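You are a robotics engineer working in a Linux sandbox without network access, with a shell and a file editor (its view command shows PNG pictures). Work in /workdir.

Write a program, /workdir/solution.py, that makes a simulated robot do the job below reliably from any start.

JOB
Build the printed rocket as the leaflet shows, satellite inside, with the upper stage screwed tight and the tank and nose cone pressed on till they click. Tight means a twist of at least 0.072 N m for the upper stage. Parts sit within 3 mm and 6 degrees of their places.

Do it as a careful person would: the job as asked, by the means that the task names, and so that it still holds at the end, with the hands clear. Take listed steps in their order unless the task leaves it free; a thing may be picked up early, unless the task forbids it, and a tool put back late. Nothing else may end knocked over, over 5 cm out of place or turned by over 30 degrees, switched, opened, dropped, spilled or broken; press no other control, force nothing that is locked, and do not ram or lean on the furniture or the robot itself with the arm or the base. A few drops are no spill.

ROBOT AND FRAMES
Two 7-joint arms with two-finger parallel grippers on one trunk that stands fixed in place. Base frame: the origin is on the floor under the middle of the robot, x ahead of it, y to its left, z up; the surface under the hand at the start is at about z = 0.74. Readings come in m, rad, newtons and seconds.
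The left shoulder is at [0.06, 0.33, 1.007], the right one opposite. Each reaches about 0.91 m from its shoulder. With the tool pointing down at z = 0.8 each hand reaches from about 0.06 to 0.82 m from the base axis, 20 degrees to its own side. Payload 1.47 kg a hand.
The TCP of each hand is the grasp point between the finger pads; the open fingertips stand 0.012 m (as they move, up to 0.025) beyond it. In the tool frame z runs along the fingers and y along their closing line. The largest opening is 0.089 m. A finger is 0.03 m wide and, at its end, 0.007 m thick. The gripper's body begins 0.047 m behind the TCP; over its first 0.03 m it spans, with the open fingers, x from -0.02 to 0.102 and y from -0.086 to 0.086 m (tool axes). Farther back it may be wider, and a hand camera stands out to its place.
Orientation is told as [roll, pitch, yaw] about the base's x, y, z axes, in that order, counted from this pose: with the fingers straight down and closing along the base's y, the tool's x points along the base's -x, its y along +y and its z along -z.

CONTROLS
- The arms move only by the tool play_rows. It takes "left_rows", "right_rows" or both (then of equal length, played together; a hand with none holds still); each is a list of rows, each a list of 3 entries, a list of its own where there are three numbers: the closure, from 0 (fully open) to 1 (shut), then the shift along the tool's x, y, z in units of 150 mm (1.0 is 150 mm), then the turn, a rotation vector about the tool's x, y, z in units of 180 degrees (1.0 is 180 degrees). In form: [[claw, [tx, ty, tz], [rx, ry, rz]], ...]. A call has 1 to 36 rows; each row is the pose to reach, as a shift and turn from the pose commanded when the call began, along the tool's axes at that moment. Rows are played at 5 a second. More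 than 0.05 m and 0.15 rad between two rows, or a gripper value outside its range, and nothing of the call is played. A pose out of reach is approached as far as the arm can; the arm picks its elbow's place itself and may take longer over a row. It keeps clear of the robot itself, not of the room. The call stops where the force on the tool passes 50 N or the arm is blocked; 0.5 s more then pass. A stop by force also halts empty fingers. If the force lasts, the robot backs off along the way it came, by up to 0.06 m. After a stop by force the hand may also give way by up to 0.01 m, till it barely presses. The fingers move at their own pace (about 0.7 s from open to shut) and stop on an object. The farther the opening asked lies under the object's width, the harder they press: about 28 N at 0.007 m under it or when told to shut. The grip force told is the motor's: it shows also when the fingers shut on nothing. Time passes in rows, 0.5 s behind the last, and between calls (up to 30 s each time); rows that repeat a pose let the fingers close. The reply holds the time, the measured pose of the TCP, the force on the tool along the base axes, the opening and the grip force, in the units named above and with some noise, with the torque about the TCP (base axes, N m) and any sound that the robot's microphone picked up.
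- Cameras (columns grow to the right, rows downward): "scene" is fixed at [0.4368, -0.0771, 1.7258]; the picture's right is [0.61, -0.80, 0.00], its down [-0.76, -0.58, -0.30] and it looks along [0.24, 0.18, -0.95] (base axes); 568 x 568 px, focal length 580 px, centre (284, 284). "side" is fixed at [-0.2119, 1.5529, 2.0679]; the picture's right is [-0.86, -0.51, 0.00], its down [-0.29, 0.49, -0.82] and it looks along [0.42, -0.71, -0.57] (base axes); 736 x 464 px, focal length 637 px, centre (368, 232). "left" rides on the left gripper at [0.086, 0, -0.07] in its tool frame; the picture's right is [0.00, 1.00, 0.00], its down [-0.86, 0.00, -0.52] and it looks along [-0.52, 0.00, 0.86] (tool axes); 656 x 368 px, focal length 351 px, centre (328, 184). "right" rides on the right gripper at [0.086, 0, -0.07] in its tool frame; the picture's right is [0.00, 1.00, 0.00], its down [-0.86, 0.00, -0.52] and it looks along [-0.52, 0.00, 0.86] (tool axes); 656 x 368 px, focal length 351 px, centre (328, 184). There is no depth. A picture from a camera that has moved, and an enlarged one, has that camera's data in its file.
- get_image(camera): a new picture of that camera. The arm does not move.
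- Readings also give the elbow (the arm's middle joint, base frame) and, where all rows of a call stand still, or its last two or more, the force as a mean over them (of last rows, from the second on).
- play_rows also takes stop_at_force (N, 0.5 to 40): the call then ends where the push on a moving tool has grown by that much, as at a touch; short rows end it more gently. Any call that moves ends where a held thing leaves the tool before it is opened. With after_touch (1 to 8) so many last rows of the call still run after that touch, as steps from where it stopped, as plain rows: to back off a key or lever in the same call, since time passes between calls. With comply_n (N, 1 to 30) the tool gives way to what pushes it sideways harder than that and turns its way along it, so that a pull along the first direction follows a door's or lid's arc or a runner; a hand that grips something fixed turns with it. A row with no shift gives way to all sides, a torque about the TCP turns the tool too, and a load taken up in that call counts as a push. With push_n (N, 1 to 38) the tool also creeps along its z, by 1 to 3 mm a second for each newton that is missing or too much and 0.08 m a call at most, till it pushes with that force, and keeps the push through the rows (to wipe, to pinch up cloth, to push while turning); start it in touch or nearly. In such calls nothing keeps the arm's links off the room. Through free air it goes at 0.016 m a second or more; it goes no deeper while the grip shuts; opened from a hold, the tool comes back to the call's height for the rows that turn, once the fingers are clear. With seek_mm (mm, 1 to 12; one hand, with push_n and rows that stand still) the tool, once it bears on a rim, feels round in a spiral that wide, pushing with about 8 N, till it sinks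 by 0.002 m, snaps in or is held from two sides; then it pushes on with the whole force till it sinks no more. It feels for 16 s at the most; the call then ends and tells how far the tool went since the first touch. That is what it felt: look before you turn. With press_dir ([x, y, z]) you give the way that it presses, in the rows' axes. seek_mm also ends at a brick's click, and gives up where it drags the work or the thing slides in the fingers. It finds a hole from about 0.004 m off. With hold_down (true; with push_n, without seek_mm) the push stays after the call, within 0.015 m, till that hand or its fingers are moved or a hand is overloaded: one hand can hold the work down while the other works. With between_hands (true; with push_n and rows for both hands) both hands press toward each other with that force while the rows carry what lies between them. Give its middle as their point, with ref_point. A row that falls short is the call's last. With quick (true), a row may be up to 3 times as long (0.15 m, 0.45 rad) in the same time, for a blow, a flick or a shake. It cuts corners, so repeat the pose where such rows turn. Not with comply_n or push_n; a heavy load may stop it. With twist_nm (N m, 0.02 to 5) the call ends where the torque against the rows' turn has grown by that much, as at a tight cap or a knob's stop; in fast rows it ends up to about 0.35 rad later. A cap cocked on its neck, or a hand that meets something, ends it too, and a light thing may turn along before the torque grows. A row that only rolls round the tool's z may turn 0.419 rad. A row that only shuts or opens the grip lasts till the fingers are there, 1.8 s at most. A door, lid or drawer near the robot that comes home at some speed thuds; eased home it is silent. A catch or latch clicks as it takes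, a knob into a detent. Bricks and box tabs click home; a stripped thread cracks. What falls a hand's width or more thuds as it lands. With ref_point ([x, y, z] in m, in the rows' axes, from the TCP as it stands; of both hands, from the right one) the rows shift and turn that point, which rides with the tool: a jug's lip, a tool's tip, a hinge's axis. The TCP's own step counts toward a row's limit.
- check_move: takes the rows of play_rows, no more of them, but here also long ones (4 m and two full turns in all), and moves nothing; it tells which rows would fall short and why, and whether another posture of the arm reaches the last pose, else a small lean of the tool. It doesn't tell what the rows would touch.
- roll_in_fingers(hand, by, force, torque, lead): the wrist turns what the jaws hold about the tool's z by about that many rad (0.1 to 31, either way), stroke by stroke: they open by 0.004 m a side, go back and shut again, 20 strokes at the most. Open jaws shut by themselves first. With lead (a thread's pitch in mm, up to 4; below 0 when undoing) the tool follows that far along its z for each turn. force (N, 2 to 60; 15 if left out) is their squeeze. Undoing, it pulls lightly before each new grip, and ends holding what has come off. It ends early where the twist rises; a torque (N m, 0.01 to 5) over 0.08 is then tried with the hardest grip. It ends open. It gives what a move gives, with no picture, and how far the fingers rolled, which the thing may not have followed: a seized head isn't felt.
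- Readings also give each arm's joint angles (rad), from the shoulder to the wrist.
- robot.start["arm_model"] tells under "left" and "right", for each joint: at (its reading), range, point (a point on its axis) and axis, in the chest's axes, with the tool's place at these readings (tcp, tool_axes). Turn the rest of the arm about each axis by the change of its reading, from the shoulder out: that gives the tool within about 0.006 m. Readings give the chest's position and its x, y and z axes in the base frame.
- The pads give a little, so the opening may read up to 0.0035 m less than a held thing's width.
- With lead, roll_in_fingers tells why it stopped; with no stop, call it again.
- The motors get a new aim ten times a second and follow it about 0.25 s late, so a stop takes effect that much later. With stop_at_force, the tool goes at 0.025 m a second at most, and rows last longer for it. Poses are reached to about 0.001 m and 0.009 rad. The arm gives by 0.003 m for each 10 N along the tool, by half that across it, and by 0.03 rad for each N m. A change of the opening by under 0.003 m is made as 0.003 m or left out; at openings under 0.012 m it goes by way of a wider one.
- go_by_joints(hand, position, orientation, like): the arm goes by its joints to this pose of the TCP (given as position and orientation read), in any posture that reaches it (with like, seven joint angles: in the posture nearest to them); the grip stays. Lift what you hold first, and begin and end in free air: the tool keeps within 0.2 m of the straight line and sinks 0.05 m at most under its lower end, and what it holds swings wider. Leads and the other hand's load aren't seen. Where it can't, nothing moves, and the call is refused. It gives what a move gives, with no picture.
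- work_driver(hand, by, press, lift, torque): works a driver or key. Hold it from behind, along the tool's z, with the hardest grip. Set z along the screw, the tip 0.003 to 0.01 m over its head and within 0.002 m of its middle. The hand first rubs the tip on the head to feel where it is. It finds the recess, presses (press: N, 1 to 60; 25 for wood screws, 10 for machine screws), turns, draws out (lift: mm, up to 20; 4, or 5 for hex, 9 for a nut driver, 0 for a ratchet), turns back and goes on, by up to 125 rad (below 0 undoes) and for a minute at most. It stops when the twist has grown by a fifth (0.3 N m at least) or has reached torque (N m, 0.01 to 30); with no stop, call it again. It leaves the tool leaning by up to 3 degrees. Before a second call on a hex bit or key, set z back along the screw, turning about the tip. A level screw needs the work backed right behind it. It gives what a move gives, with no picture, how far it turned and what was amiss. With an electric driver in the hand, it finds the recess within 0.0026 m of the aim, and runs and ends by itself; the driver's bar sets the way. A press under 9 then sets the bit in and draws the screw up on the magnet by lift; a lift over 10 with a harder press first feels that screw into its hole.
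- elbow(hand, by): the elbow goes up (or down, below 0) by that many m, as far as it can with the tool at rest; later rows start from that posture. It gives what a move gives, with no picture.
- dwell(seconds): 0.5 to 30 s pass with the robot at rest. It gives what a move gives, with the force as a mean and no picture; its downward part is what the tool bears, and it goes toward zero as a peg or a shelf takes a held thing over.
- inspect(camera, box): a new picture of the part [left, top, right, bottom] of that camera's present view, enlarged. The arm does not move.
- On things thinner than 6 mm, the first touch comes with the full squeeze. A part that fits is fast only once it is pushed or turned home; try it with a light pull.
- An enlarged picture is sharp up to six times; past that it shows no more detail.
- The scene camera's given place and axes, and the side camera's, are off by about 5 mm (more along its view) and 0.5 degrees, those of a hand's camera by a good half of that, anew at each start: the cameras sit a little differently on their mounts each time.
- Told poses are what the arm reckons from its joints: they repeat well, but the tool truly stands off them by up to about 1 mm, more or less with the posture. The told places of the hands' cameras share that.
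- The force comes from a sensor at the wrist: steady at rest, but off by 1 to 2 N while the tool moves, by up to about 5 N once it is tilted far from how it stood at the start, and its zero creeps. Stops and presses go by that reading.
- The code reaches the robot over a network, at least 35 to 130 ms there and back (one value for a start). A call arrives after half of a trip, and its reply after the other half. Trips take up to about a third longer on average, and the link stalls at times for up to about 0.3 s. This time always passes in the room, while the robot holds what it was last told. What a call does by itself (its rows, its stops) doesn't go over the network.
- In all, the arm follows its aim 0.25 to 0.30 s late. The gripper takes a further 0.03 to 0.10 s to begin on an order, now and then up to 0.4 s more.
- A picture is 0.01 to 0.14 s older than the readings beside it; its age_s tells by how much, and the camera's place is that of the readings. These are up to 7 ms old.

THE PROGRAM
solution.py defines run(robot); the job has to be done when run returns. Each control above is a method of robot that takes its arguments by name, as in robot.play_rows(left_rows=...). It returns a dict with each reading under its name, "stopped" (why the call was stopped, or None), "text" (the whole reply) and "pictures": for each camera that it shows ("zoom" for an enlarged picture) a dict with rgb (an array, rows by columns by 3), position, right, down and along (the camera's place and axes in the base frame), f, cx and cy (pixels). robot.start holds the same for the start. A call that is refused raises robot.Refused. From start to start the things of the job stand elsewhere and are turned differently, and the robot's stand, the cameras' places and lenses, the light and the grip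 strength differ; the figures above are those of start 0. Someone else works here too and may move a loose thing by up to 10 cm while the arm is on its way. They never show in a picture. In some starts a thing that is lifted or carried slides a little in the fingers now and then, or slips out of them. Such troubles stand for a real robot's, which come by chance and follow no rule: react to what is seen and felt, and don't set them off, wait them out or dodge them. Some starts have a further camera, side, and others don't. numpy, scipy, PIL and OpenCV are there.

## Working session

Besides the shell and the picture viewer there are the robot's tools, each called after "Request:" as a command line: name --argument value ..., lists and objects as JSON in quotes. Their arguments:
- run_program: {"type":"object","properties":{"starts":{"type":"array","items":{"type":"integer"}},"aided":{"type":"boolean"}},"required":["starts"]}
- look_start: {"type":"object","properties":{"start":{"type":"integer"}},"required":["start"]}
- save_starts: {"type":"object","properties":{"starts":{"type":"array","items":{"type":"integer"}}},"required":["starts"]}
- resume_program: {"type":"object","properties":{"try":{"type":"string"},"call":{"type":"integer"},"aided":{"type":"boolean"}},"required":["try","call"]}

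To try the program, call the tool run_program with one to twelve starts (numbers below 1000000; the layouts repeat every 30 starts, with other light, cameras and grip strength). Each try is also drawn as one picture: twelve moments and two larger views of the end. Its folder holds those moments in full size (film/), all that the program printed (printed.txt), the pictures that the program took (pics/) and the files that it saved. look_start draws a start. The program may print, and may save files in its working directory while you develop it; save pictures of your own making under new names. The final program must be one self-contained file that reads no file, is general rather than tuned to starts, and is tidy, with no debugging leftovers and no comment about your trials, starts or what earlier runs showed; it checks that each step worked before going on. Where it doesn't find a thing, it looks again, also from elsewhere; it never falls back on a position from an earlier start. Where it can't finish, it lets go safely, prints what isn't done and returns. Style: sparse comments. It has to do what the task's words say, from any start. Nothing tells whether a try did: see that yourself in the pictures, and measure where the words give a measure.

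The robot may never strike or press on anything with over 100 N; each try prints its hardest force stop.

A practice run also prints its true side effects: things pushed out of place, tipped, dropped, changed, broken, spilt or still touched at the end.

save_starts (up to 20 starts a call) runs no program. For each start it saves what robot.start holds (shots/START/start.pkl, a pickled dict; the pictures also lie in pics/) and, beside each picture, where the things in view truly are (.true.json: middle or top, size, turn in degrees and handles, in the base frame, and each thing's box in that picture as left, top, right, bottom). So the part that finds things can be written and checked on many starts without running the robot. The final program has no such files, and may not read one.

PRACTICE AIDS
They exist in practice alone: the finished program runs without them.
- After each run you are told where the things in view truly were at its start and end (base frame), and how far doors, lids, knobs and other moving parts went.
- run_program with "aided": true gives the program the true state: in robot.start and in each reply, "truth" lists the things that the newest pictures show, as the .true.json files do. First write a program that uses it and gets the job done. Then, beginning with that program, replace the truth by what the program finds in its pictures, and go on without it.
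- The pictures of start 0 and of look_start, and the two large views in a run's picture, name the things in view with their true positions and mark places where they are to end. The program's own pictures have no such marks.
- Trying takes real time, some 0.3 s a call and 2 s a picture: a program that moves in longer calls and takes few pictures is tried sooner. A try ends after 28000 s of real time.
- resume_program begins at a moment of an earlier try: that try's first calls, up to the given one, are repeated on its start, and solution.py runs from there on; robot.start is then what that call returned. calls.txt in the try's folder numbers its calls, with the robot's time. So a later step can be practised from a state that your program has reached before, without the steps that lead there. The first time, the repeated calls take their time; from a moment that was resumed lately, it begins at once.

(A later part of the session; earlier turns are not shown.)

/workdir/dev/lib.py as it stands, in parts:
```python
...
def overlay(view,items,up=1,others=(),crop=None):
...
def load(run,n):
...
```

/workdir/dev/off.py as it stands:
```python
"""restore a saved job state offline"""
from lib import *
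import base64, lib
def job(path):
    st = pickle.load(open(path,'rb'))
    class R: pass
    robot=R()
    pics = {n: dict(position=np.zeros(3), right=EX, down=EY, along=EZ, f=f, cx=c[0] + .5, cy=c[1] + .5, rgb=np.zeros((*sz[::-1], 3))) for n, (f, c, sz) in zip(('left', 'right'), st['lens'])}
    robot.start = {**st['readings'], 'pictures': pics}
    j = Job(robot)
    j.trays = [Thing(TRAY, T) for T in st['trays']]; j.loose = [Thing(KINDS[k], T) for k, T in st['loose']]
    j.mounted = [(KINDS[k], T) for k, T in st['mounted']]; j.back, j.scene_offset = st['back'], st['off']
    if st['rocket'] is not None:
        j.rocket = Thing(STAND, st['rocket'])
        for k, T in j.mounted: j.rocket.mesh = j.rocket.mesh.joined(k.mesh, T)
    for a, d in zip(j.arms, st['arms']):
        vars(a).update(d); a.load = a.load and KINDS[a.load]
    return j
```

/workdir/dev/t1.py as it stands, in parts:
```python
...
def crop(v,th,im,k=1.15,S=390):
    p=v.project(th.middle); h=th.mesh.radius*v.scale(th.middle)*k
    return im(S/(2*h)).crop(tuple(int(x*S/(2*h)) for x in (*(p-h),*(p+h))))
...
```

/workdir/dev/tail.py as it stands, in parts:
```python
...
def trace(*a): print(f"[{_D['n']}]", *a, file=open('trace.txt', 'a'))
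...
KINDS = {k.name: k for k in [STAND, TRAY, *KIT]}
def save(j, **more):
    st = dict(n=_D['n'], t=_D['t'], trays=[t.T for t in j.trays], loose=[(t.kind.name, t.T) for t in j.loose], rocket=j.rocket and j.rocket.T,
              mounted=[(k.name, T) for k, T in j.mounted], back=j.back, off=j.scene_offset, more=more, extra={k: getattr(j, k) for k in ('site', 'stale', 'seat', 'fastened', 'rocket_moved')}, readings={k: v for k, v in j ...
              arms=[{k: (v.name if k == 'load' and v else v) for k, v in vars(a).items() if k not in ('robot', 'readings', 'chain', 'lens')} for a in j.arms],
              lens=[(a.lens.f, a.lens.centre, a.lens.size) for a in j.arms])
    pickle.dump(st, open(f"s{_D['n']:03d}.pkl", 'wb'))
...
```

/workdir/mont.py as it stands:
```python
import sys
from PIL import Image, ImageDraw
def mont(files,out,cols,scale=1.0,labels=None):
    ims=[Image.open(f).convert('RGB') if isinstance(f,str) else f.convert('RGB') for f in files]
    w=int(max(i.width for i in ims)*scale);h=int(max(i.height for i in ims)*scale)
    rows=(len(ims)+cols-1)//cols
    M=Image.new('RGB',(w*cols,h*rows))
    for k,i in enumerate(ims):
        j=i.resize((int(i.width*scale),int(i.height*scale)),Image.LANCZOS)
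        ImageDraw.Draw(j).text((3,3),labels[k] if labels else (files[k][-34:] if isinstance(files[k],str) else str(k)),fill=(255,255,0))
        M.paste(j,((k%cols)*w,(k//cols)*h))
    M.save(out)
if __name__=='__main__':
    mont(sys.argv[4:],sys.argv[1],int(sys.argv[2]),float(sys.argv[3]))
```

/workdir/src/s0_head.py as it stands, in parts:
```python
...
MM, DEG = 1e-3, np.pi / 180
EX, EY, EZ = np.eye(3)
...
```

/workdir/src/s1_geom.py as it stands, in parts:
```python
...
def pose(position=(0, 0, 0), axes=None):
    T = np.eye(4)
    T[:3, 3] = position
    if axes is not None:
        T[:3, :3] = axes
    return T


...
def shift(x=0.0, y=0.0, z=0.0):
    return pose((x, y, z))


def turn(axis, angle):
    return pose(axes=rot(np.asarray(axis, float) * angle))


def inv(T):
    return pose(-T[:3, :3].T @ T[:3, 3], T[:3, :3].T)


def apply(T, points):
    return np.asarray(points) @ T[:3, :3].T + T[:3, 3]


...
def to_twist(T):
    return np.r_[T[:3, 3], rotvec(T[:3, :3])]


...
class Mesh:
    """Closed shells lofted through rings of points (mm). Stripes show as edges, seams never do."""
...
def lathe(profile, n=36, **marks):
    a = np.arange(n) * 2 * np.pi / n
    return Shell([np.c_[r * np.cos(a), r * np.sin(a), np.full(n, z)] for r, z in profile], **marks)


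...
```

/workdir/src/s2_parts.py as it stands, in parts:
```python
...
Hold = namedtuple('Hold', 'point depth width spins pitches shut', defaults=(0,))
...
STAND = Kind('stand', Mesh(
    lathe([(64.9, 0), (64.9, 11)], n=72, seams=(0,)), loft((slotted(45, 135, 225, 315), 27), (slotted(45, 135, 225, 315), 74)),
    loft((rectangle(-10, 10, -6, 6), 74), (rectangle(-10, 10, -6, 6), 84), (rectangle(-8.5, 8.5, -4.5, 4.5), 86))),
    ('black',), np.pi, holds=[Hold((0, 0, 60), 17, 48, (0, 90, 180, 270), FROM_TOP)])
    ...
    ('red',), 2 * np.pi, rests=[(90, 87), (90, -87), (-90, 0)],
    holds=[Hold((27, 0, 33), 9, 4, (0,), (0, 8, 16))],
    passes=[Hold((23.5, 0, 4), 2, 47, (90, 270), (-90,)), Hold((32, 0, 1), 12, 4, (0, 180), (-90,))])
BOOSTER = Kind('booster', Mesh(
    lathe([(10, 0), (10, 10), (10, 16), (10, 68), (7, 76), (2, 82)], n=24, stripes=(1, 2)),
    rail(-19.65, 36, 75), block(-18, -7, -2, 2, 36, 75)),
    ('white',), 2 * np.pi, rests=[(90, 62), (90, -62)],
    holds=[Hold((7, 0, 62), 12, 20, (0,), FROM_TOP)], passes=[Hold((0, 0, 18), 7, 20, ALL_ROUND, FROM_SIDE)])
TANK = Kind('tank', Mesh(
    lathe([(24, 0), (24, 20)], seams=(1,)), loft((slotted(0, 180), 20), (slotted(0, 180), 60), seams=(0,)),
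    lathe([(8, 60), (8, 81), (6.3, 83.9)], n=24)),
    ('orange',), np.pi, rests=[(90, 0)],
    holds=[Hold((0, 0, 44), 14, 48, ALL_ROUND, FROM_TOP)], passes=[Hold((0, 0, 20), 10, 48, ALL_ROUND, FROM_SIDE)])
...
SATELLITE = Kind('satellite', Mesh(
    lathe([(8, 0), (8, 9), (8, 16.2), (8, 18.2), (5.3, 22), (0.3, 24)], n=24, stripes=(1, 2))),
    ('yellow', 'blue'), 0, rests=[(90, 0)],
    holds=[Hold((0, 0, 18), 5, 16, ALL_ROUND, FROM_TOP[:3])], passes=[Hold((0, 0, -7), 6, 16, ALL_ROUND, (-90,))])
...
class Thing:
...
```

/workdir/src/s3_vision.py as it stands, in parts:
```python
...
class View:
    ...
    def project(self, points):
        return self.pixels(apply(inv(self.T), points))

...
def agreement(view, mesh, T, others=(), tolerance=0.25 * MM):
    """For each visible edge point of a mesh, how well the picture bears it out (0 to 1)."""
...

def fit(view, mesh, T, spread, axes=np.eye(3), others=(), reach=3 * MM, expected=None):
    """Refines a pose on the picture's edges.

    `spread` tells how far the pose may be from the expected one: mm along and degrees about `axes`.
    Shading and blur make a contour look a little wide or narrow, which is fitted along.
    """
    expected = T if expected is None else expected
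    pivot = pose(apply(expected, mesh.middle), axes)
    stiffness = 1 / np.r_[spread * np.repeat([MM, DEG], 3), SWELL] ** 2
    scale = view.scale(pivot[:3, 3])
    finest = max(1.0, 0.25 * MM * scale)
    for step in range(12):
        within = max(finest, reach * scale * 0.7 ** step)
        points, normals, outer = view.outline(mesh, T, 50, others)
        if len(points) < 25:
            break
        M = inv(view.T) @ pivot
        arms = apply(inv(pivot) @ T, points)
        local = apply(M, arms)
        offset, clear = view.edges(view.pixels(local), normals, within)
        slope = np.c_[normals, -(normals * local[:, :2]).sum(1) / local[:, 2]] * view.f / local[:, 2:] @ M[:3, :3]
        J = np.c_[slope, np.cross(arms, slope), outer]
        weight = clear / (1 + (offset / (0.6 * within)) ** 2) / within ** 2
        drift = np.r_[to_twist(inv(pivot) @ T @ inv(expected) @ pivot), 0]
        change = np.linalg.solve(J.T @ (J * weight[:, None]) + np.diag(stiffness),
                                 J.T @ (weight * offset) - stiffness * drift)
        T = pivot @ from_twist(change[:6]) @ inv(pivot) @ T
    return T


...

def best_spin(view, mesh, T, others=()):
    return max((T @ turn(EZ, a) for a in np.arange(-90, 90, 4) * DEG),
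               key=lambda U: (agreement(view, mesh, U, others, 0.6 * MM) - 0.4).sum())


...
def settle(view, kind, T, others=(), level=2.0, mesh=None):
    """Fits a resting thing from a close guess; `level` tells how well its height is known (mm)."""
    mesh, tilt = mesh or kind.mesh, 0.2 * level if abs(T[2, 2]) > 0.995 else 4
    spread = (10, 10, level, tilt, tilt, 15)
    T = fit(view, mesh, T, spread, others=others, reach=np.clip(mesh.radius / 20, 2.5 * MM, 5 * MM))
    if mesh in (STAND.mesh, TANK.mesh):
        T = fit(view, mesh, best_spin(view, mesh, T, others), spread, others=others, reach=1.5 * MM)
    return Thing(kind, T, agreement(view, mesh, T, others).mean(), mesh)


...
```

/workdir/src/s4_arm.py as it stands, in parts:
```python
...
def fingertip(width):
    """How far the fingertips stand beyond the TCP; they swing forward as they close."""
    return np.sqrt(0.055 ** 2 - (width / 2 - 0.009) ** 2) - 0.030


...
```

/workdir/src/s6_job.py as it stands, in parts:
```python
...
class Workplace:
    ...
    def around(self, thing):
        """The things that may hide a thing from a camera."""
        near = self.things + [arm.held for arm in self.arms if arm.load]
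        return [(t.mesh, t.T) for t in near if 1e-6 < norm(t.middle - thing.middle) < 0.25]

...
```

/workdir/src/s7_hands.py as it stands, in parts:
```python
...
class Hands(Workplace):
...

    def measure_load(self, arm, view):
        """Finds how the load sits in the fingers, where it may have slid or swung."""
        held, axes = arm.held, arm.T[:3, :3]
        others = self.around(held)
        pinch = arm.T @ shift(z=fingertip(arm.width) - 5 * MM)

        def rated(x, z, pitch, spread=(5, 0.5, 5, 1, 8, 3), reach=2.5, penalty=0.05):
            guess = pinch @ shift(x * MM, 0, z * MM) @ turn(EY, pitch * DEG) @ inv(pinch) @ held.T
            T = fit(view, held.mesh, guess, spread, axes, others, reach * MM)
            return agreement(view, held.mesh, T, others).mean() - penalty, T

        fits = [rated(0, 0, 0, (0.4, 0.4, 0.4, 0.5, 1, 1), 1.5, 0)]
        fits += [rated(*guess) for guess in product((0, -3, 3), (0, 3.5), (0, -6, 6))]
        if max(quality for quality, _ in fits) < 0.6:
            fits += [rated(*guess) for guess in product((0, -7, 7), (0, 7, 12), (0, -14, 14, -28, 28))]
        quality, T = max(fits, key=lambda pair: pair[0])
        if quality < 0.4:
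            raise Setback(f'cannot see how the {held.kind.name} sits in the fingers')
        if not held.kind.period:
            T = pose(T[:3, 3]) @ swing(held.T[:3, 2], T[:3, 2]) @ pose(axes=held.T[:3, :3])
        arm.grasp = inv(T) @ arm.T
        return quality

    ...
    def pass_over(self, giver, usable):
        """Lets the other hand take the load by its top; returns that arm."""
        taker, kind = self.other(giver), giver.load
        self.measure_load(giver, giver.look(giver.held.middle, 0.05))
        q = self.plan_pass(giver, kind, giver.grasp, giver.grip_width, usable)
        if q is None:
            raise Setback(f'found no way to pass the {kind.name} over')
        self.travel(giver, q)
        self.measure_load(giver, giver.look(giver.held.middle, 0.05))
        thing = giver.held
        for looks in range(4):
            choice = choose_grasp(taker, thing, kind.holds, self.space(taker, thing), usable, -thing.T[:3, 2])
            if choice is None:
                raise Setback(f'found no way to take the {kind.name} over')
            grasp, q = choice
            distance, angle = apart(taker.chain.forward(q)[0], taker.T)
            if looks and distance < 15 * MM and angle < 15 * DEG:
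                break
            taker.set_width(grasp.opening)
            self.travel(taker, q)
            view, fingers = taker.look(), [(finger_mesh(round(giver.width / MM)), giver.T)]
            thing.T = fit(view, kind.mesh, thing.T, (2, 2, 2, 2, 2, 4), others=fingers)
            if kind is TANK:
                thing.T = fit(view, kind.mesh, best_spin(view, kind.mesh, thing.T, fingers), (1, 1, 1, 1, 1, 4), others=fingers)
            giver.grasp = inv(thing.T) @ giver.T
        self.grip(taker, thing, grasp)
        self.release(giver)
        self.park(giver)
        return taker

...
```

```bash
cd /workdir; python3 - <<'E'
p='/workdir/src/s3_vision.py'; s=open(p).read()
s=s.replace('''def best_spin(view, mesh, T, others=()):
    return max((T @ turn(EZ, a) for a in np.arange(-90, 90, 4) * DEG),
               key=lambda U: (agreement(view, mesh, U, others, 0.6 * MM) - 0.4).sum())
''','''def best_spin(view, kind, T, others=()):
    """The pose turned about its axis to where a round body's slots, key or rail fit best."""
    spins = np.arange(-kind.period / 2, kind.period / 2, 4 * DEG) if kind in (STAND, TANK, BOOSTER) else [0]
    return max((T @ turn(EZ, a) for a in spins), key=lambda U: (agreement(view, kind.mesh, U, others, 0.6 * MM) - 0.4).sum())
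''')
s=s.replace('''    if mesh in (STAND.mesh, TANK.mesh):
        T = fit(view, mesh, best_spin(view, mesh, T, others), spread, others=others, reach=1.5 * MM)''','''    if mesh is kind.mesh:
        T = fit(view, mesh, best_spin(view, kind, T, others), spread, others=others, reach=1.5 * MM, expected=None)''')
open(p,'w').write(s)
E
git diff --no-index --stat src_bak2 src | tail -1; cd dev; cat > t_sat3.py <<'E'
from lib import *
import re,glob
D=[]
for run in sorted(glob.glob('../runs/02[46]_*')):
    run=run.split('/')[-1]
    tr=open(f'../runs/{run}/trace.txt').read()
    n=int(re.findall(r'\[(\d+)\] load satellite',tr)[0])
    v=load(run,n); A,w,name,G=v.arm
    D.append((run,v,A,A@inv(G)))
def mk(b0=9,b1=16.2,z1=18.2,r2=5.3,z2=22,r=8): return Mesh(lathe([(r, 0), (r, b0), (r, b1), (r, z1), (r2, z2), (0.3, 24)], n=24, stripes=(1, 2)))
for kw in ({},dict(z1=18),dict(r=7.9),dict(r=7.85),dict(r=7.9,z1=18,b1=16),dict(b1=16),dict(b1=16.5),dict(b0=9.25),dict(b0=8.75)):
    m=mk(**kw); zs=[];qs=[]
    for run,v,A,T in D:
        U=fit(v,m,T,(5,.5,5,1,8,3),A[:3,:3],(),2.5*MM); zs.append((U[2,3]-T[2,3])*1e3); qs.append(agreement(v,m,U).mean())
    print(kw,np.round(zs,1),f'{np.mean(qs):.3f}')
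ims=[]
for run,v,A,T in D[3:9]:
    c=v.project(apply(T,SATELLITE.mesh.middle)); up=4
    U=fit(v,SATELLITE.mesh,T,(.4,.4,.4,.5,1,1),A[:3,:3],(),1.5*MM)
    ims.append(overlay(v,[(SATELLITE.mesh,U)],up).crop([int((c[0]-36)*up),int((c[1]-65)*up),int((c[0]+36)*up),int((c[1]+60)*up)]))
o=Image.new('RGB',(sum(i.width for i in ims),ims[0].height)); x=0
for i in ims: o.paste(i,(x,0)); x+=i.width
o.save('../v/a.png')
E
rm -f ../v/a.png; python3 t_sat3.py
```

```text
{} [-1.7 -1.3 -1.  -4.4 -2.7 -1.4 -2.8 -0.2 -0.3 -2.8  0.8] 0.754
{'z1': 18} [-2.  -1.3 -0.9 -4.5 -2.7 -1.4 -2.9 -0.2 -0.3 -2.9  1.1] 0.747
{'r': 7.9} [-1.2 -0.6 -0.6 -3.6 -2.4 -0.8 -2.3  0.3  0.  -2.4  1. ] 0.763
{'r': 7.85} [-0.9 -0.5 -0.4 -3.3 -2.1 -0.5 -2.1  0.5  0.3 -2.2  1.1] 0.768
{'r': 7.9, 'z1': 18, 'b1': 16} [-0.6 -0.2 -0.1  0.7 -2.2 -0.8 -2.3  0.3  0.3 -2.4  1.5] 0.761
{'b1': 16} [-0.7 -0.7 -0.6 -4.1 -2.4 -1.3 -2.8 -0.2 -0.1 -2.6  0.9] 0.760
{'b1': 16.5} [-2.3 -2.1 -1.2 -4.3 -2.8 -1.4 -2.7 -0.2 -0.3 -2.8  0.2] 0.724
{'b0': 9.25} [ 1.9  1.2  1.  -3.4 -0.4 -0.  -1.7  1.   1.1 -1.3  2.1] 0.750
{'b0': 8.75} [-3.1 -3.2 -2.2 -4.8 -3.8 -2.3 -3.5 -1.2 -1.1 -3.7 -0.9] 0.709bash: git: command not found
```

View /workdir/v/a.png

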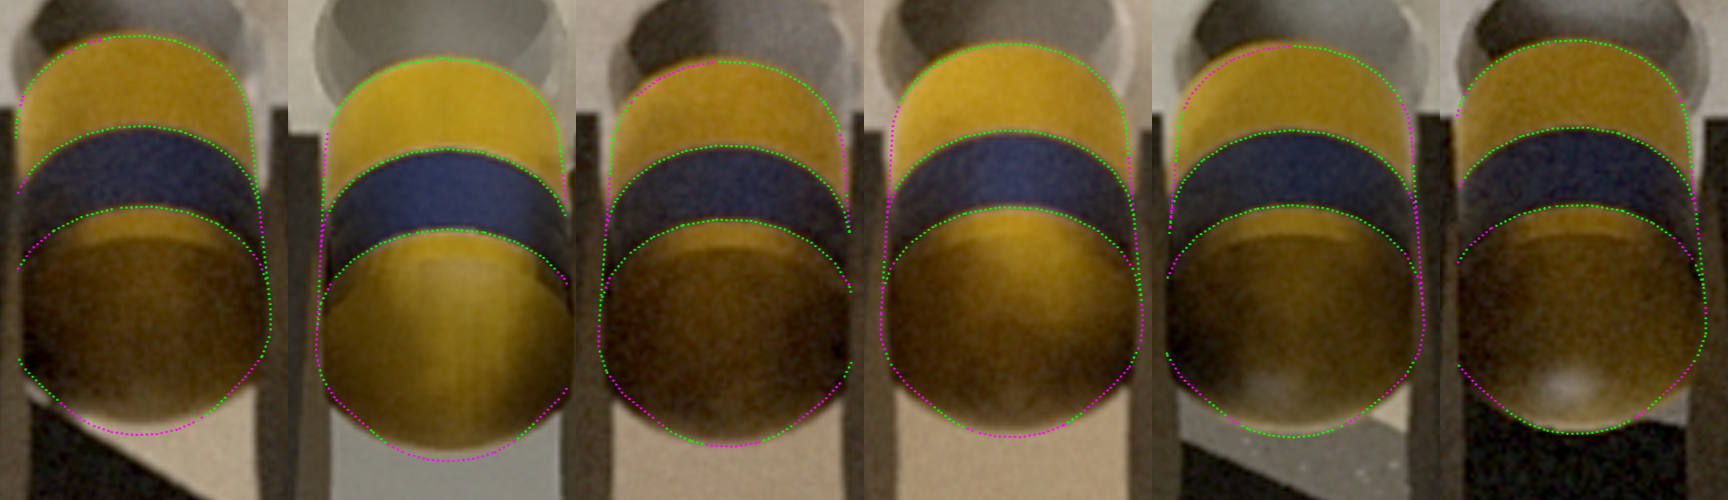

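```bash
cd /workdir; python3 - <<'E'
p='/workdir/src/s2_parts.py'; s=open(p).read()
s=s.replace("lathe([(8, 0), (8, 9), (8, 16.2), (8, 18.2), (5.3, 22), (0.3, 24)]","lathe([(7.9, 0), (7.9, 9.1), (7.9, 16.1), (7.9, 18.2), (5, 21.9), (0.3, 24)]")
s=s.replace("holds=[Hold((27, 0, 33), 9, 4, (0,), (0, 8, 16))]","holds=[Hold((27, 0, 33), 13, 4, (0,), (0, 8, 16))]")
open(p,'w').write(s)
p='/workdir/src/s3_vision.py'; s=open(p).read()
s=s.replace('''    spins = np.arange(-kind.period / 2, kind.period / 2, 4 * DEG) if kind in (STAND, TANK, BOOSTER) else [0]
    return max((T @ turn(EZ, a) for a in spins), key=lambda U: (agreement(view, kind.mesh, U, others, 0.6 * MM) - 0.4).sum())
''','''    return max((T @ turn(EZ, a) for a in np.arange(-kind.period / 2, kind.period / 2, 4 * DEG)),
               key=lambda U: (agreement(view, kind.mesh, U, others, 0.6 * MM) - 0.4).sum())
''')
s=s.replace('''    if mesh is kind.mesh:
        T = fit(view, mesh, best_spin(view, kind, T, others), spread, others=others, reach=1.5 * MM, expected=None)''','''    if mesh in (STAND.mesh, TANK.mesh, BOOSTER.mesh):
        T = fit(view, mesh, best_spin(view, kind, T, others), spread, others=others, reach=1.5 * MM)''')
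s=s.replace("reach=3 * MM, expected=None):","reach=3 * MM):")
s=s.replace("    expected = T if expected is None else expected\n    pivot = pose(apply(expected, mesh.middle), axes)\n","    expected, pivot = T, pose(apply(T, mesh.middle), axes)\n")
s=s.replace("how far the pose may be from the expected one:","how far off the given pose may be:")
open(p,'w').write(s)
p='/workdir/src/s7_hands.py'; s=open(p).read()
a=s.index("    def measure_load"); b=s.index("        if quality < 0.4:")
s=s[:a]+'''    def measure_load(self, arm, view):
        """Finds how the load sits in the fingers, where it may have slid, swung or rolled."""
        held, pinch = arm.held, arm.T @ shift(z=fingertip(arm.width) - 5 * MM)
        others = self.around(held)

        def slid(xs, zs, pitches):
            return [pinch @ shift(x * MM, 0, z * MM) @ turn(EY, pitch * DEG) @ inv(pinch) @ held.T
                    for x, z, pitch in product(xs, zs, pitches)]

        def better(best, guesses, spread=(5, 0.5, 5, 1, 8, 3), reach=2.5 * MM, penalty=0.05):
            poses = [fit(view, held.mesh, guess, spread, pinch[:3, :3], others, reach) for guess in guesses]
            return max([best] + [(agreement(view, held.mesh, T, others).mean() - penalty, T) for T in poses],
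                       key=lambda pair: pair[0])

        best = better((0, held.T), [held.T], (0.4, 0.4, 0.4, 0.5, 1, 1), 1.5 * MM, 0)
        best = better(best, slid((0, -3, 3), (0, 3.5), (0, -6, 6)))
        if best[0] < 0.6:
            best = better(best, slid((0, -7, 7), (0, 7, 12), (0, -14, 14, -28, 28)))
        if held.kind in (TANK, BOOSTER):
            best = better(best, [best_spin(view, held.kind, best[1], others)])
        quality, T = best
'''+s[b:]
s=s.replace("best_spin(view, kind.mesh, thing.T, fingers)","best_spin(view, kind, thing.T, fingers)")
open(p,'w').write(s)
E
grep -n "expected" src/*.py; cd dev; cat > t_ml.py <<'E'
from off import *
import glob,time,re
kinds=sys.argv[1].split(',')
for d in sorted(sum([glob.glob(f'../runs/{p}') for p in sys.argv[2:]],[])):
  run=d.split('/')[-1]
  S=sorted(int(f[-7:-4]) for f in glob.glob(f'../runs/{run}/s*.pkl'))
  for n,name,q0 in re.findall(r'\[(\d+)\] load ([a-z ]+) (\d\.\d+)',open(d+'/trace.txt').read()):
    if name[:3] not in kinds: continue
    n=int(n)
    j=job(f'../runs/{run}/s{max(s for s in S if s<n):03d}.pkl'); v=load(run,n); A,w,name,G=v.arm
    class Ar:
        T=A; width=w; load=KINDS[name]; grasp=G
        held=property(lambda s: Thing(s.load,s.T@inv(s.grasp)))
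    a=Ar(); t=time.time(); q=j.measure_load(a,v); m=a.load.mesh.middle
    print(run,n,name[:3],q0,f'{q:.2f}',np.round((apply(inv(a.grasp),m)-apply(inv(G),m))*1e3,1),np.round(to_twist(inv(a.grasp)@G)[3:]/DEG,1),f'{time.time()-t:.1f}s')
E
python3 t_ml.py boo 026_start4 026_start9 026_start10 026_start5; python3 t_ml.py sat '026_*'; python3 t_ml.py tan 026_start10 026_start11 024_start53
```

```text
src/s3_vision.py:132:    expected, pivot = T, pose(apply(T, mesh.middle), axes)
src/s3_vision.py:148:        drift = np.r_[to_twist(inv(pivot) @ T @ inv(expected) @ pivot), 0]
026_start10 175 boo 0.74 0.74 [ 0.1 -0.  -0. ] [ 0.1  0.1 -0.2] 1.5s
026_start10 189 boo 0.74 0.74 [ 0.8 -0.7 -0.5] [  0.4  -0.2 -12.8] 1.5s
026_start10 191 boo 0.80 0.80 [-0.4  0.2 -0.4] [ 0.   0.  -0.1] 1.5s
026_start4 146 boo 0.52 0.77 [0.7 1.2 0.2] [-0.3 -0.1 11.3] 2.8s
026_start4 151 boo 0.47 0.76 [-0.5  1.2  0.2] [ 0.1  0.4 12.9] 3.8s
026_start4 156 boo 0.51 0.77 [-0.2  0.8 -0.5] [ 0.2  0.3 13.3] 3.3s
026_start4 164 boo 0.53 0.82 [ 0.4  1.4 -0.6] [ 0.2  0.4 13.3] 1.2s
026_start4 166 boo 0.58 0.70 [-4.3  0.   7. ] [ 0.2  1.4 -3.4] 1.1s
026_start4 171 boo 0.59 0.80 [-0.5  2.1  0.6] [ 0.3  0.3 23.3] 1.1s
026_start4 176 boo 0.59 0.61 [-1.6 -0.4 -1.5] [-0.1  5.8 -2.3] 1.2s
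026_start4 203 boo 0.77 0.77 [0.1 0.2 0.2] [-0.1  0.1 -0.5] 1.0s
026_start4 219 boo 0.75 0.75 [-0.5  0.1 -0.3] [-0.2 -0.  -0.2] 1.1s
026_start5 146 boo 0.75 0.75 [-0.5  0.  -0.1] [ 0.6  0.2 -0.4] 1.0s
026_start5 162 boo 0.71 0.71 [-0.2  0.  -0.1] [ 0.6  0.1 -0.3] 1.3s
026_start9 142 boo 0.46 0.66 [ 1.5 -1.6 -2.8] [ -1.4  -0.8 -10.1] 3.4s
026_start9 147 boo 0.67 0.69 [ 0.7 -1.  -2.6] [ -1.6  -1.4 -10.4] 1.7s
026_start9 149 boo 0.72 0.72 [-0.1  0.  -0.2] [0.1 0.3 0. ] 1.7s
026_start9 165 boo 0.72 0.72 [0.3 0.3 0.3] [ 0.   0.2 -0.4] 1.6s
026_start10 241 sat 0.72 0.77 [ 0.4 -0.5  0.7] [ 0.9  1.7 -0. ] 2.0s
026_start11 203 sat 0.75 0.76 [-0.7  0.8 -0.5] [ 0.5  1.4 -0. ] 2.0s
026_start4 274 sat 0.71 0.73 [-0.3  0.3 -0.5] [0.2 1.8 0. ] 2.7s
026_start5 213 sat 0.70 0.75 [0.2 0.  0.2] [0.6 1.6 0. ] 1.7s
026_start6 196 sat 0.65 0.69 [ 2.  -0.2 -2.1] [0.6 0.3 0. ] 1.7s
026_start7 221 sat 0.78 0.75 [ 2.4 -0.8 -2.1] [ 0.1  1.  -0. ] 1.7s
026_start8 195 sat 0.72 0.77 [ 0.5 -0.9  0.3] [ 0.6  1.2 -0. ] 1.6s
026_start9 213 sat 0.81 0.77 [ 0.3  1.1 -0.4] [1.  1.1 0. ] 1.9s
024_start53 115 tan 0.80 0.80 [ 0.2 -0.3 -0.5] [ 0.1  1.7 -0.1] 0.9s
024_start53 117 tan 0.79 0.79 [ 0.1 -0.  -0.2] [ 0.2 -0.1  0. ] 1.0s
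024_start53 131 tan 0.83 0.83 [ 0.2 -0.7 -0.1] [ 0.2 -0.1 -0.6] 0.9s
024_start53 133 tan 0.76 0.76 [-1.1  1.2 -0.3] [ 1.9 -0.1  0.1] 1.0s
024_start53 146 tan 0.85 0.85 [-0.6 -0.4  0.1] [ 0.1 -0.3 -3.4] 1.6s
026_start10 158 tan 0.67 0.67 [-0.2  0.   6.7] [0.4 0.2 2.2] 1.6s
026_start11 106 tan 0.86 0.86 [ 0.  -0.3 -0.2] [ 0.6 -0.3 -0.1] 1.0s
026_start11 108 tan 0.83 0.83 [ 1.  -1.3  0.7] [-0.  -0.  -0.1] 1.2s
026_start11 120 tan 0.84 0.84 [ 0.3  0.6 -0.8] [ 0.4 -0.   0.3] 1.9s
```

```bash
cd /workdir && ls && wc -l src/*.py && cat build.py
```

```text
build.py
dev
ls_true.py
mont.py
pics
runs
shots
sm.sh
solution.py
src
src_bak1
src_bak2
start0
tr.sh
v
   19 src/s0_head.py
  183 src/s1_geom.py
  116 src/s2_parts.py
  277 src/s3_vision.py
  188 src/s4_arm.py
  122 src/s5_plan.py
  155 src/s6_job.py
  190 src/s7_hands.py
  252 src/s8_job.py
    7 src/s9_run.py
 1509 total
import glob,sys,base64
parts=[open(f).read().strip('\n') for f in sorted(glob.glob('/workdir/src/s*.py'))]
for t in sys.argv[1:]:
    parts.append(f'STATE = {base64.b64encode(open(t,"rb").read())!r}' if t.endswith('.pkl') else open(f'/workdir/dev/{t}.py').read())
open('/workdir/solution.py','w').write('\n\n\n'.join(parts)+'\n')
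```

```bash
cd /workdir && cat src/s0_head.py src/s1_geom.py src/s2_parts.py
```

```text
"""Builds the printed rocket: fins, tank, boosters, collar, upper stage, satellite, nose cone.

Parts are found by fitting their edge models to the pictures. The stand is drawn to where
both hands reach it from above, and a part that lies is set upright by passing it from hand
to hand. Each part is measured in the fingers, felt into its place and checked there.
"""
from collections import namedtuple
from functools import cached_property, lru_cache
from itertools import chain, product

import cv2
import numpy as np
from scipy.optimize import least_squares
from scipy.spatial import cKDTree
from scipy.spatial.transform import Rotation

MM, DEG = 1e-3, np.pi / 180
EX, EY, EZ = np.eye(3)
TABLE = 0.74
# ---------------------------------------------------------------- geometry

def rot(vector):
    return Rotation.from_rotvec(vector).as_matrix()


def rotvec(matrix):
    return Rotation.from_matrix(matrix).as_rotvec()


def pose(position=(0, 0, 0), axes=None):
    T = np.eye(4)
    T[:3, 3] = position
    if axes is not None:
        T[:3, :3] = axes
    return T


def frame(position, axes):
    return pose(position, Rotation.from_matrix(np.transpose(axes)).as_matrix())


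def shift(x=0.0, y=0.0, z=0.0):
    return pose((x, y, z))


def turn(axis, angle):
    return pose(axes=rot(np.asarray(axis, float) * angle))


def inv(T):
    return pose(-T[:3, :3].T @ T[:3, 3], T[:3, :3].T)


def apply(T, points):
    return np.asarray(points) @ T[:3, :3].T + T[:3, 3]


def from_twist(twist):
    return pose(twist[:3], rot(twist[3:]))


def to_twist(T):
    return np.r_[T[:3, 3], rotvec(T[:3, :3])]


def norm(v):
    return np.linalg.norm(v, axis=-1)


def unit(v):
    return np.asarray(v, float) / norm(v)


def wrap(angle, period=2 * np.pi):
    return (angle + period / 2) % period - period / 2


def bearing(v):
    return float(np.arctan2(v[1], v[0]))


def angle_between(a, b):
    return float(np.arccos(np.clip(unit(a) @ unit(b), -1, 1)))


def apart(A, B):
    """Distance and angle between two poses."""
    return norm(A[:3, 3] - B[:3, 3]), norm(rotvec(A[:3, :3].T @ B[:3, :3]))


def swing(a, b):
    """The smallest turn that takes direction a to direction b."""
    axis = np.cross(a, b)
    return turn(axis / (norm(axis) + 1e-12), angle_between(a, b))


def turned_about(point, R, T):
    return pose(point) @ R @ pose(-np.asarray(point)) @ T


def upright(T):
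    """The pose set level on the table."""
    return shift(T[0, 3], T[1, 3], TABLE) @ turn(EZ, bearing(T[:3, 0]))


# ---------------------------------------------------------------- meshes

Shell = namedtuple('Shell', 'rings stripes seams', defaults=((), ()))


class Mesh:
    """Closed shells lofted through rings of points (mm). Stripes show as edges, seams never do."""

    def __init__(self, *shells):
        self.shells = shells
        vertices, faces, ring_of, stripes, seams = [], [], [], [], []
        for shell in shells:
            first, n = len(vertices), len(shell.rings[0])
            vertices.extend(np.concatenate(shell.rings))
            index = first + np.arange(len(shell.rings) * n).reshape(-1, n)
            faces += [list(index[0, ::-1]), list(index[-1])]
            for low, high in zip(index, index[1:]):
                faces += [[low[i - 1], low[i], high[i], high[i - 1]] for i in range(n)]
            ring_of.extend(np.repeat(index[:, 0], n))
            stripes += [index[k, 0] for k in shell.stripes]
            seams += [index[k, 0] for k in shell.seams]
        self.vertices = np.array(vertices) * MM
        self.sides = np.array([(f[i - 1], f[i]) for f in faces for i in range(len(f))])
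        self.side_face = np.array([k for k, f in enumerate(faces) for _ in f])
        self.anchors = self.vertices[[f[0] for f in faces]]
        normals = np.zeros((len(faces), 3))
        np.add.at(normals, self.side_face, np.cross(*self.vertices[self.sides.T]))
        self.normals = normals / (norm(normals)[:, None] + 1e-15)
        order = np.lexsort(np.sort(self.sides, axis=1).T)
        self.edges = self.sides[order[::2]]
        self.edge_faces = self.side_face[order].reshape(-1, 2)
        a, b = np.array(ring_of)[self.edges.T]
        bend = np.einsum('ij,ij->i', *self.normals[self.edge_faces.T])
        along = np.diff(self.vertices[self.edges], axis=1)[:, 0]
        convex = np.einsum('ij,ij->i', np.cross(*self.normals[self.edge_faces.T]), along) > 0
        self.creased = (convex & (bend < np.cos(38 * DEG))) | ((a == b) & np.isin(a, stripes))
        self.shown = ~((a == b) & np.isin(a, seams))
        self.middle = (self.vertices.min(0) + self.vertices.max(0)) / 2
        self.radius = norm(self.vertices - self.middle).max()

    @cached_property
    def points(self):
        """Points along all edges, a few millimetres apart."""
        ends = self.vertices[self.edges]
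        points = np.concatenate([np.linspace(a, b, int(norm(b - a) / 0.002) + 2) for a, b in ends])
        return points[np.unique(np.floor(points / 0.003), axis=0, return_index=True)[1]]

    def joined(self, other, T):
        """This mesh with another one set at a pose."""
        return Mesh(*self.shells, *[shell._replace(rings=apply(T, np.array(shell.rings) * MM) / MM) for shell in other.shells])

    def outline(self, eye):
        """The edges that face an eye point, each with its outer side: 1 or -1 on the contour, 0 on a crease."""
        front = np.einsum('ij,ij->i', self.normals, eye - self.anchors) > 0
        a, b = front[self.edge_faces.T]
        seen = self.shown & ((a != b) | (self.creased & a & b))
        return self.edges[seen], (1 * a - b)[seen]

    def hides(self, T, points):
        """Which camera-frame points lie behind the mesh, T being its pose in the camera."""
        vertices = apply(T, self.vertices)
        hidden = np.zeros(len(points), bool)
        if vertices[:, 2].min() < 0.005:
            return hidden
        flat, q = vertices[:, :2] / vertices[:, 2:], points[:, :2] / points[:, 2:]
        near = np.flatnonzero(((q > flat.min(0)) & (q < flat.max(0))).all(axis=1))
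        if not len(near):
            return hidden
        normals = self.normals @ T[:3, :3].T
        offsets = np.einsum('ij,ij->i', normals, apply(T, self.anchors))
        facing = offsets[self.side_face] < 0
        a, b = flat[self.sides[facing].T].astype(np.float32)
        front, starts = np.unique(self.side_face[facing], return_index=True)
        x, y = q[near].T.astype(np.float32)[:, :, None]
        slope = (b[:, 0] - a[:, 0]) / (b[:, 1] - a[:, 1] + 1e-12)
        crossed = ((a[:, 1] > y) != (b[:, 1] > y)) & (x < a[:, 0] + (y - a[:, 1]) * slope)
        inside = np.logical_xor.reduceat(crossed, starts, axis=1)
        height = points[near] @ normals[front].T - offsets[front]
        hidden[near] = (inside & (height < -0.05 * MM)).any(axis=1)
        return hidden


def lathe(profile, n=36, **marks):
    a = np.arange(n) * 2 * np.pi / n
    return Shell([np.c_[r * np.cos(a), r * np.sin(a), np.full(n, z)] for r, z in profile], **marks)


def loft(*levels, **marks):
    return Shell([np.c_[np.array(outline, float), np.full(len(outline), z)] for outline, z in levels], **marks)


def rectangle(x0, x1, y0, y1):
    return [(x0, y0), (x1, y0), (x1, y1), (x0, y1)]


def block(x0, x1, y0, y1, z0, z1):
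    return loft((rectangle(x0, x1, y0, y1), z0), (rectangle(x0, x1, y0, y1), z1))
# ---------------------------------------------------------------- the kit

def slotted(*angles):
    """Cross-section of a 48 mm body with T-slots."""
    outline, gap, span = [], np.arcsin(2.35 / 24), 2 * np.pi / len(angles)
    slot = np.array([18.9 - 2.35j, 18.9 - 4.35j, 15 - 4.35j, 15 + 4.35j, 18.9 + 4.35j, 18.9 + 2.35j])
    arc = 24 * np.exp(1j * np.linspace(gap, span - gap, 40 // len(angles)))
    for angle in angles:
        outline.extend(np.r_[slot, arc] * np.exp(1j * angle * DEG))
    return np.c_[np.real(outline), np.imag(outline)]


def rail(back, z0, z1):
    """The head of a T-rail, tapered at its lower end."""
    head = rectangle(back, back + 3.2, -4, 4)
    return loft((rectangle(back + 0.8, back + 2.4, -2.8, 2.8), z0), (head, z0 + 3), (head, z1))


def rounded(half_x, half_y, radius):
    arc = np.linspace(0, np.pi / 2, 6)
    return [(sx * (half_x - radius) + radius * np.cos(a), sy * (half_y - radius) + radius * np.sin(a))
            for k, (sx, sy) in enumerate([(1, 1), (-1, 1), (-1, -1), (1, -1)]) for a in arc + k * np.pi / 2]


# A way to grip: a point of the part (mm) that lies `depth` behind the fingertips, the width there,
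# the tool's spins about the part's z and pitches about the closing line (degrees), and the opening
# to ask for: a hard grip would ride up a tapered part.
Hold = namedtuple('Hold', 'point depth width spins pitches shut', defaults=(0,))
ALL_ROUND, FROM_TOP, FROM_SIDE = range(0, 360, 10), (0, -8, 8, -16, 16, -26, 26), range(-70, -190, -11)


class Kind:
    """A sort of thing. `period` is the turn about its z after which it looks the same, 0 if round."""

    def __init__(self, name, mesh, colours, period, rests=(), holds=(), passes=()):
        self.name, self.mesh, self.colours, self.period = name, mesh, colours, period
        self.rests = [turn(EY, tilt * DEG) @ turn(EZ, spin * DEG) for tilt, spin in ((0, 0), *rests)]
        self.holds, self.passes = holds, passes


STAND = Kind('stand', Mesh(
    lathe([(64.9, 0), (64.9, 11)], n=72, seams=(0,)), loft((slotted(45, 135, 225, 315), 27), (slotted(45, 135, 225, 315), 74)),
    loft((rectangle(-10, 10, -6, 6), 74), (rectangle(-10, 10, -6, 6), 84), (rectangle(-8.5, 8.5, -4.5, 4.5), 86))),
    ('black',), np.pi, holds=[Hold((0, 0, 60), 17, 48, (0, 90, 180, 270), FROM_TOP)])
FIN = Kind('fin', Mesh(
    Shell([np.array([(x, y, z) for x, z in [(1.6, 0), (47, 0), (47, 14.5), (19, 41), (9.7, 45), (1.6, 45)]]) for y in (2, -2)]),
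    rail(0, 0, 45)),
    ('red',), 2 * np.pi, rests=[(90, 87), (90, -87), (-90, 0)],
    holds=[Hold((27, 0, 33), 13, 4, (0,), (0, 8, 16))],
    passes=[Hold((23.5, 0, 4), 2, 47, (90, 270), (-90,)), Hold((32, 0, 1), 12, 4, (0, 180), (-90,))])
BOOSTER = Kind('booster', Mesh(
    lathe([(10, 0), (10, 10), (10, 16), (10, 68), (7, 76), (2, 82)], n=24, stripes=(1, 2)),
    rail(-19.65, 36, 75), block(-18, -7, -2, 2, 36, 75)),
    ('white',), 2 * np.pi, rests=[(90, 62), (90, -62)],
    holds=[Hold((7, 0, 62), 12, 20, (0,), FROM_TOP)], passes=[Hold((0, 0, 18), 7, 20, ALL_ROUND, FROM_SIDE)])
TANK = Kind('tank', Mesh(
    lathe([(24, 0), (24, 20)], seams=(1,)), loft((slotted(0, 180), 20), (slotted(0, 180), 60), seams=(0,)),
    lathe([(8, 60), (8, 81), (6.3, 83.9)], n=24)),
    ('orange',), np.pi, rests=[(90, 0)],
    holds=[Hold((0, 0, 44), 14, 48, ALL_ROUND, FROM_TOP)], passes=[Hold((0, 0, 20), 10, 48, ALL_ROUND, FROM_SIDE)])
COLLAR = Kind('collar', Mesh(
    lathe([(8.35, 0), (24, 0), (18.65, 12), (9.2, 12), (8.35, 11.2), (8.35, 0.1)])),
    ('black',), 0, holds=[Hold((0, 0, 2), 1.4, 46, ALL_ROUND, FROM_TOP[:5], shut=40.5)])
UPPER = Kind('upper stage', Mesh(
    lathe([(19, 0), (19, 18), (19, 24.4), (19, 32), (15.4, 32), (15.4, 39.2), (14.6, 40), (9.2, 40), (8.35, 39.2),
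           (8.35, 32)], stripes=(1, 2))),
    ('white', 'blue'), 0, rests=[(90, 0), (180, 0)],
    holds=[Hold((0, 0, 24), 10, 38, ALL_ROUND, (0,))], passes=[Hold((0, 0, 10), 8, 38, ALL_ROUND, FROM_SIDE)])
SATELLITE = Kind('satellite', Mesh(
    lathe([(7.9, 0), (7.9, 9.1), (7.9, 16.1), (7.9, 18.2), (5, 21.9), (0.3, 24)], n=24, stripes=(1, 2))),
    ('yellow', 'blue'), 0, rests=[(90, 0)],
    holds=[Hold((0, 0, 18), 5, 16, ALL_ROUND, FROM_TOP[:3])], passes=[Hold((0, 0, -7), 6, 16, ALL_ROUND, (-90,))])
CONE = Kind('nose cone', Mesh(
    lathe([(15.9, 20), (15.9, 0.8), (16.7, 0), (19, 0), (19, 26), (17.3, 35.9), (13.5, 45), (6.8, 54.8), (0.85, 59)])),
    ('red',), 0, rests=[(90, 0), (101, 0), (112, 0)],
    holds=[Hold((0, 0, 20), 9, 38, ALL_ROUND, FROM_TOP)], passes=[Hold((0, 0, 12), 8, 38, ALL_ROUND, FROM_SIDE)])
TRAY = Kind('tray', Mesh(loft((rounded(117.5, 107.5, 9), 0), (rounded(117.5, 107.5, 9), 14), seams=(0,))), ('grey',), np.pi)
KIT = {FIN: 4, TANK: 1, BOOSTER: 2, COLLAR: 1, UPPER: 1, SATELLITE: 1, CONE: 1}
TRAY_FLOOR = 4 * MM


class Thing:
    def __init__(self, kind, T, quality=0.0, mesh=None):
        self.kind, self.mesh, self.T, self.quality = kind, mesh or kind.mesh, T, quality

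    @property
    def middle(self):
        return apply(self.T, self.mesh.middle)

    @property
    def tilt(self):
        return angle_between(self.T[:3, 2], EZ)


# One step of the leaflet: the part, its places on the stand, and the heights above its place (mm)
# at which it is clear of everything, at which it enters, and at which it rests until it is fastened.
Step = namedtuple('Step', 'kind seats clear entry rest')


def seats(angles, radius, height):
    return [turn(EZ, a * DEG) @ shift(radius * MM, 0, height * MM) for a in angles]


STEPS = [
    *[Step(FIN, seats([a], 15.35, 28), 46, 46, 0) for a in (45, 135, 225, 315)],
    Step(TANK, seats((0, 180), 0, 74), 12, 12, 0.7),
    *[Step(BOOSTER, seats([a], 35, 58), 40, 40, 0) for a in (0, 180)],
    Step(COLLAR, seats(ALL_ROUND, 0, 134), 24, 24, 0),
    Step(UPPER, seats(ALL_ROUND, 0, 146), 12, 12, 6),
    Step(SATELLITE, seats(ALL_ROUND, 0, 178), 8, 8, 0),
    Step(CONE, seats(ALL_ROUND, 0, 178), 24, 8, 0.5)]


def hover_over(step):
    """Where a part waits before it goes in, seen from its seat."""
    return shift(x=6 * MM * (step.kind in (FIN, BOOSTER)), z=(step.clear + 10) * MM)
```

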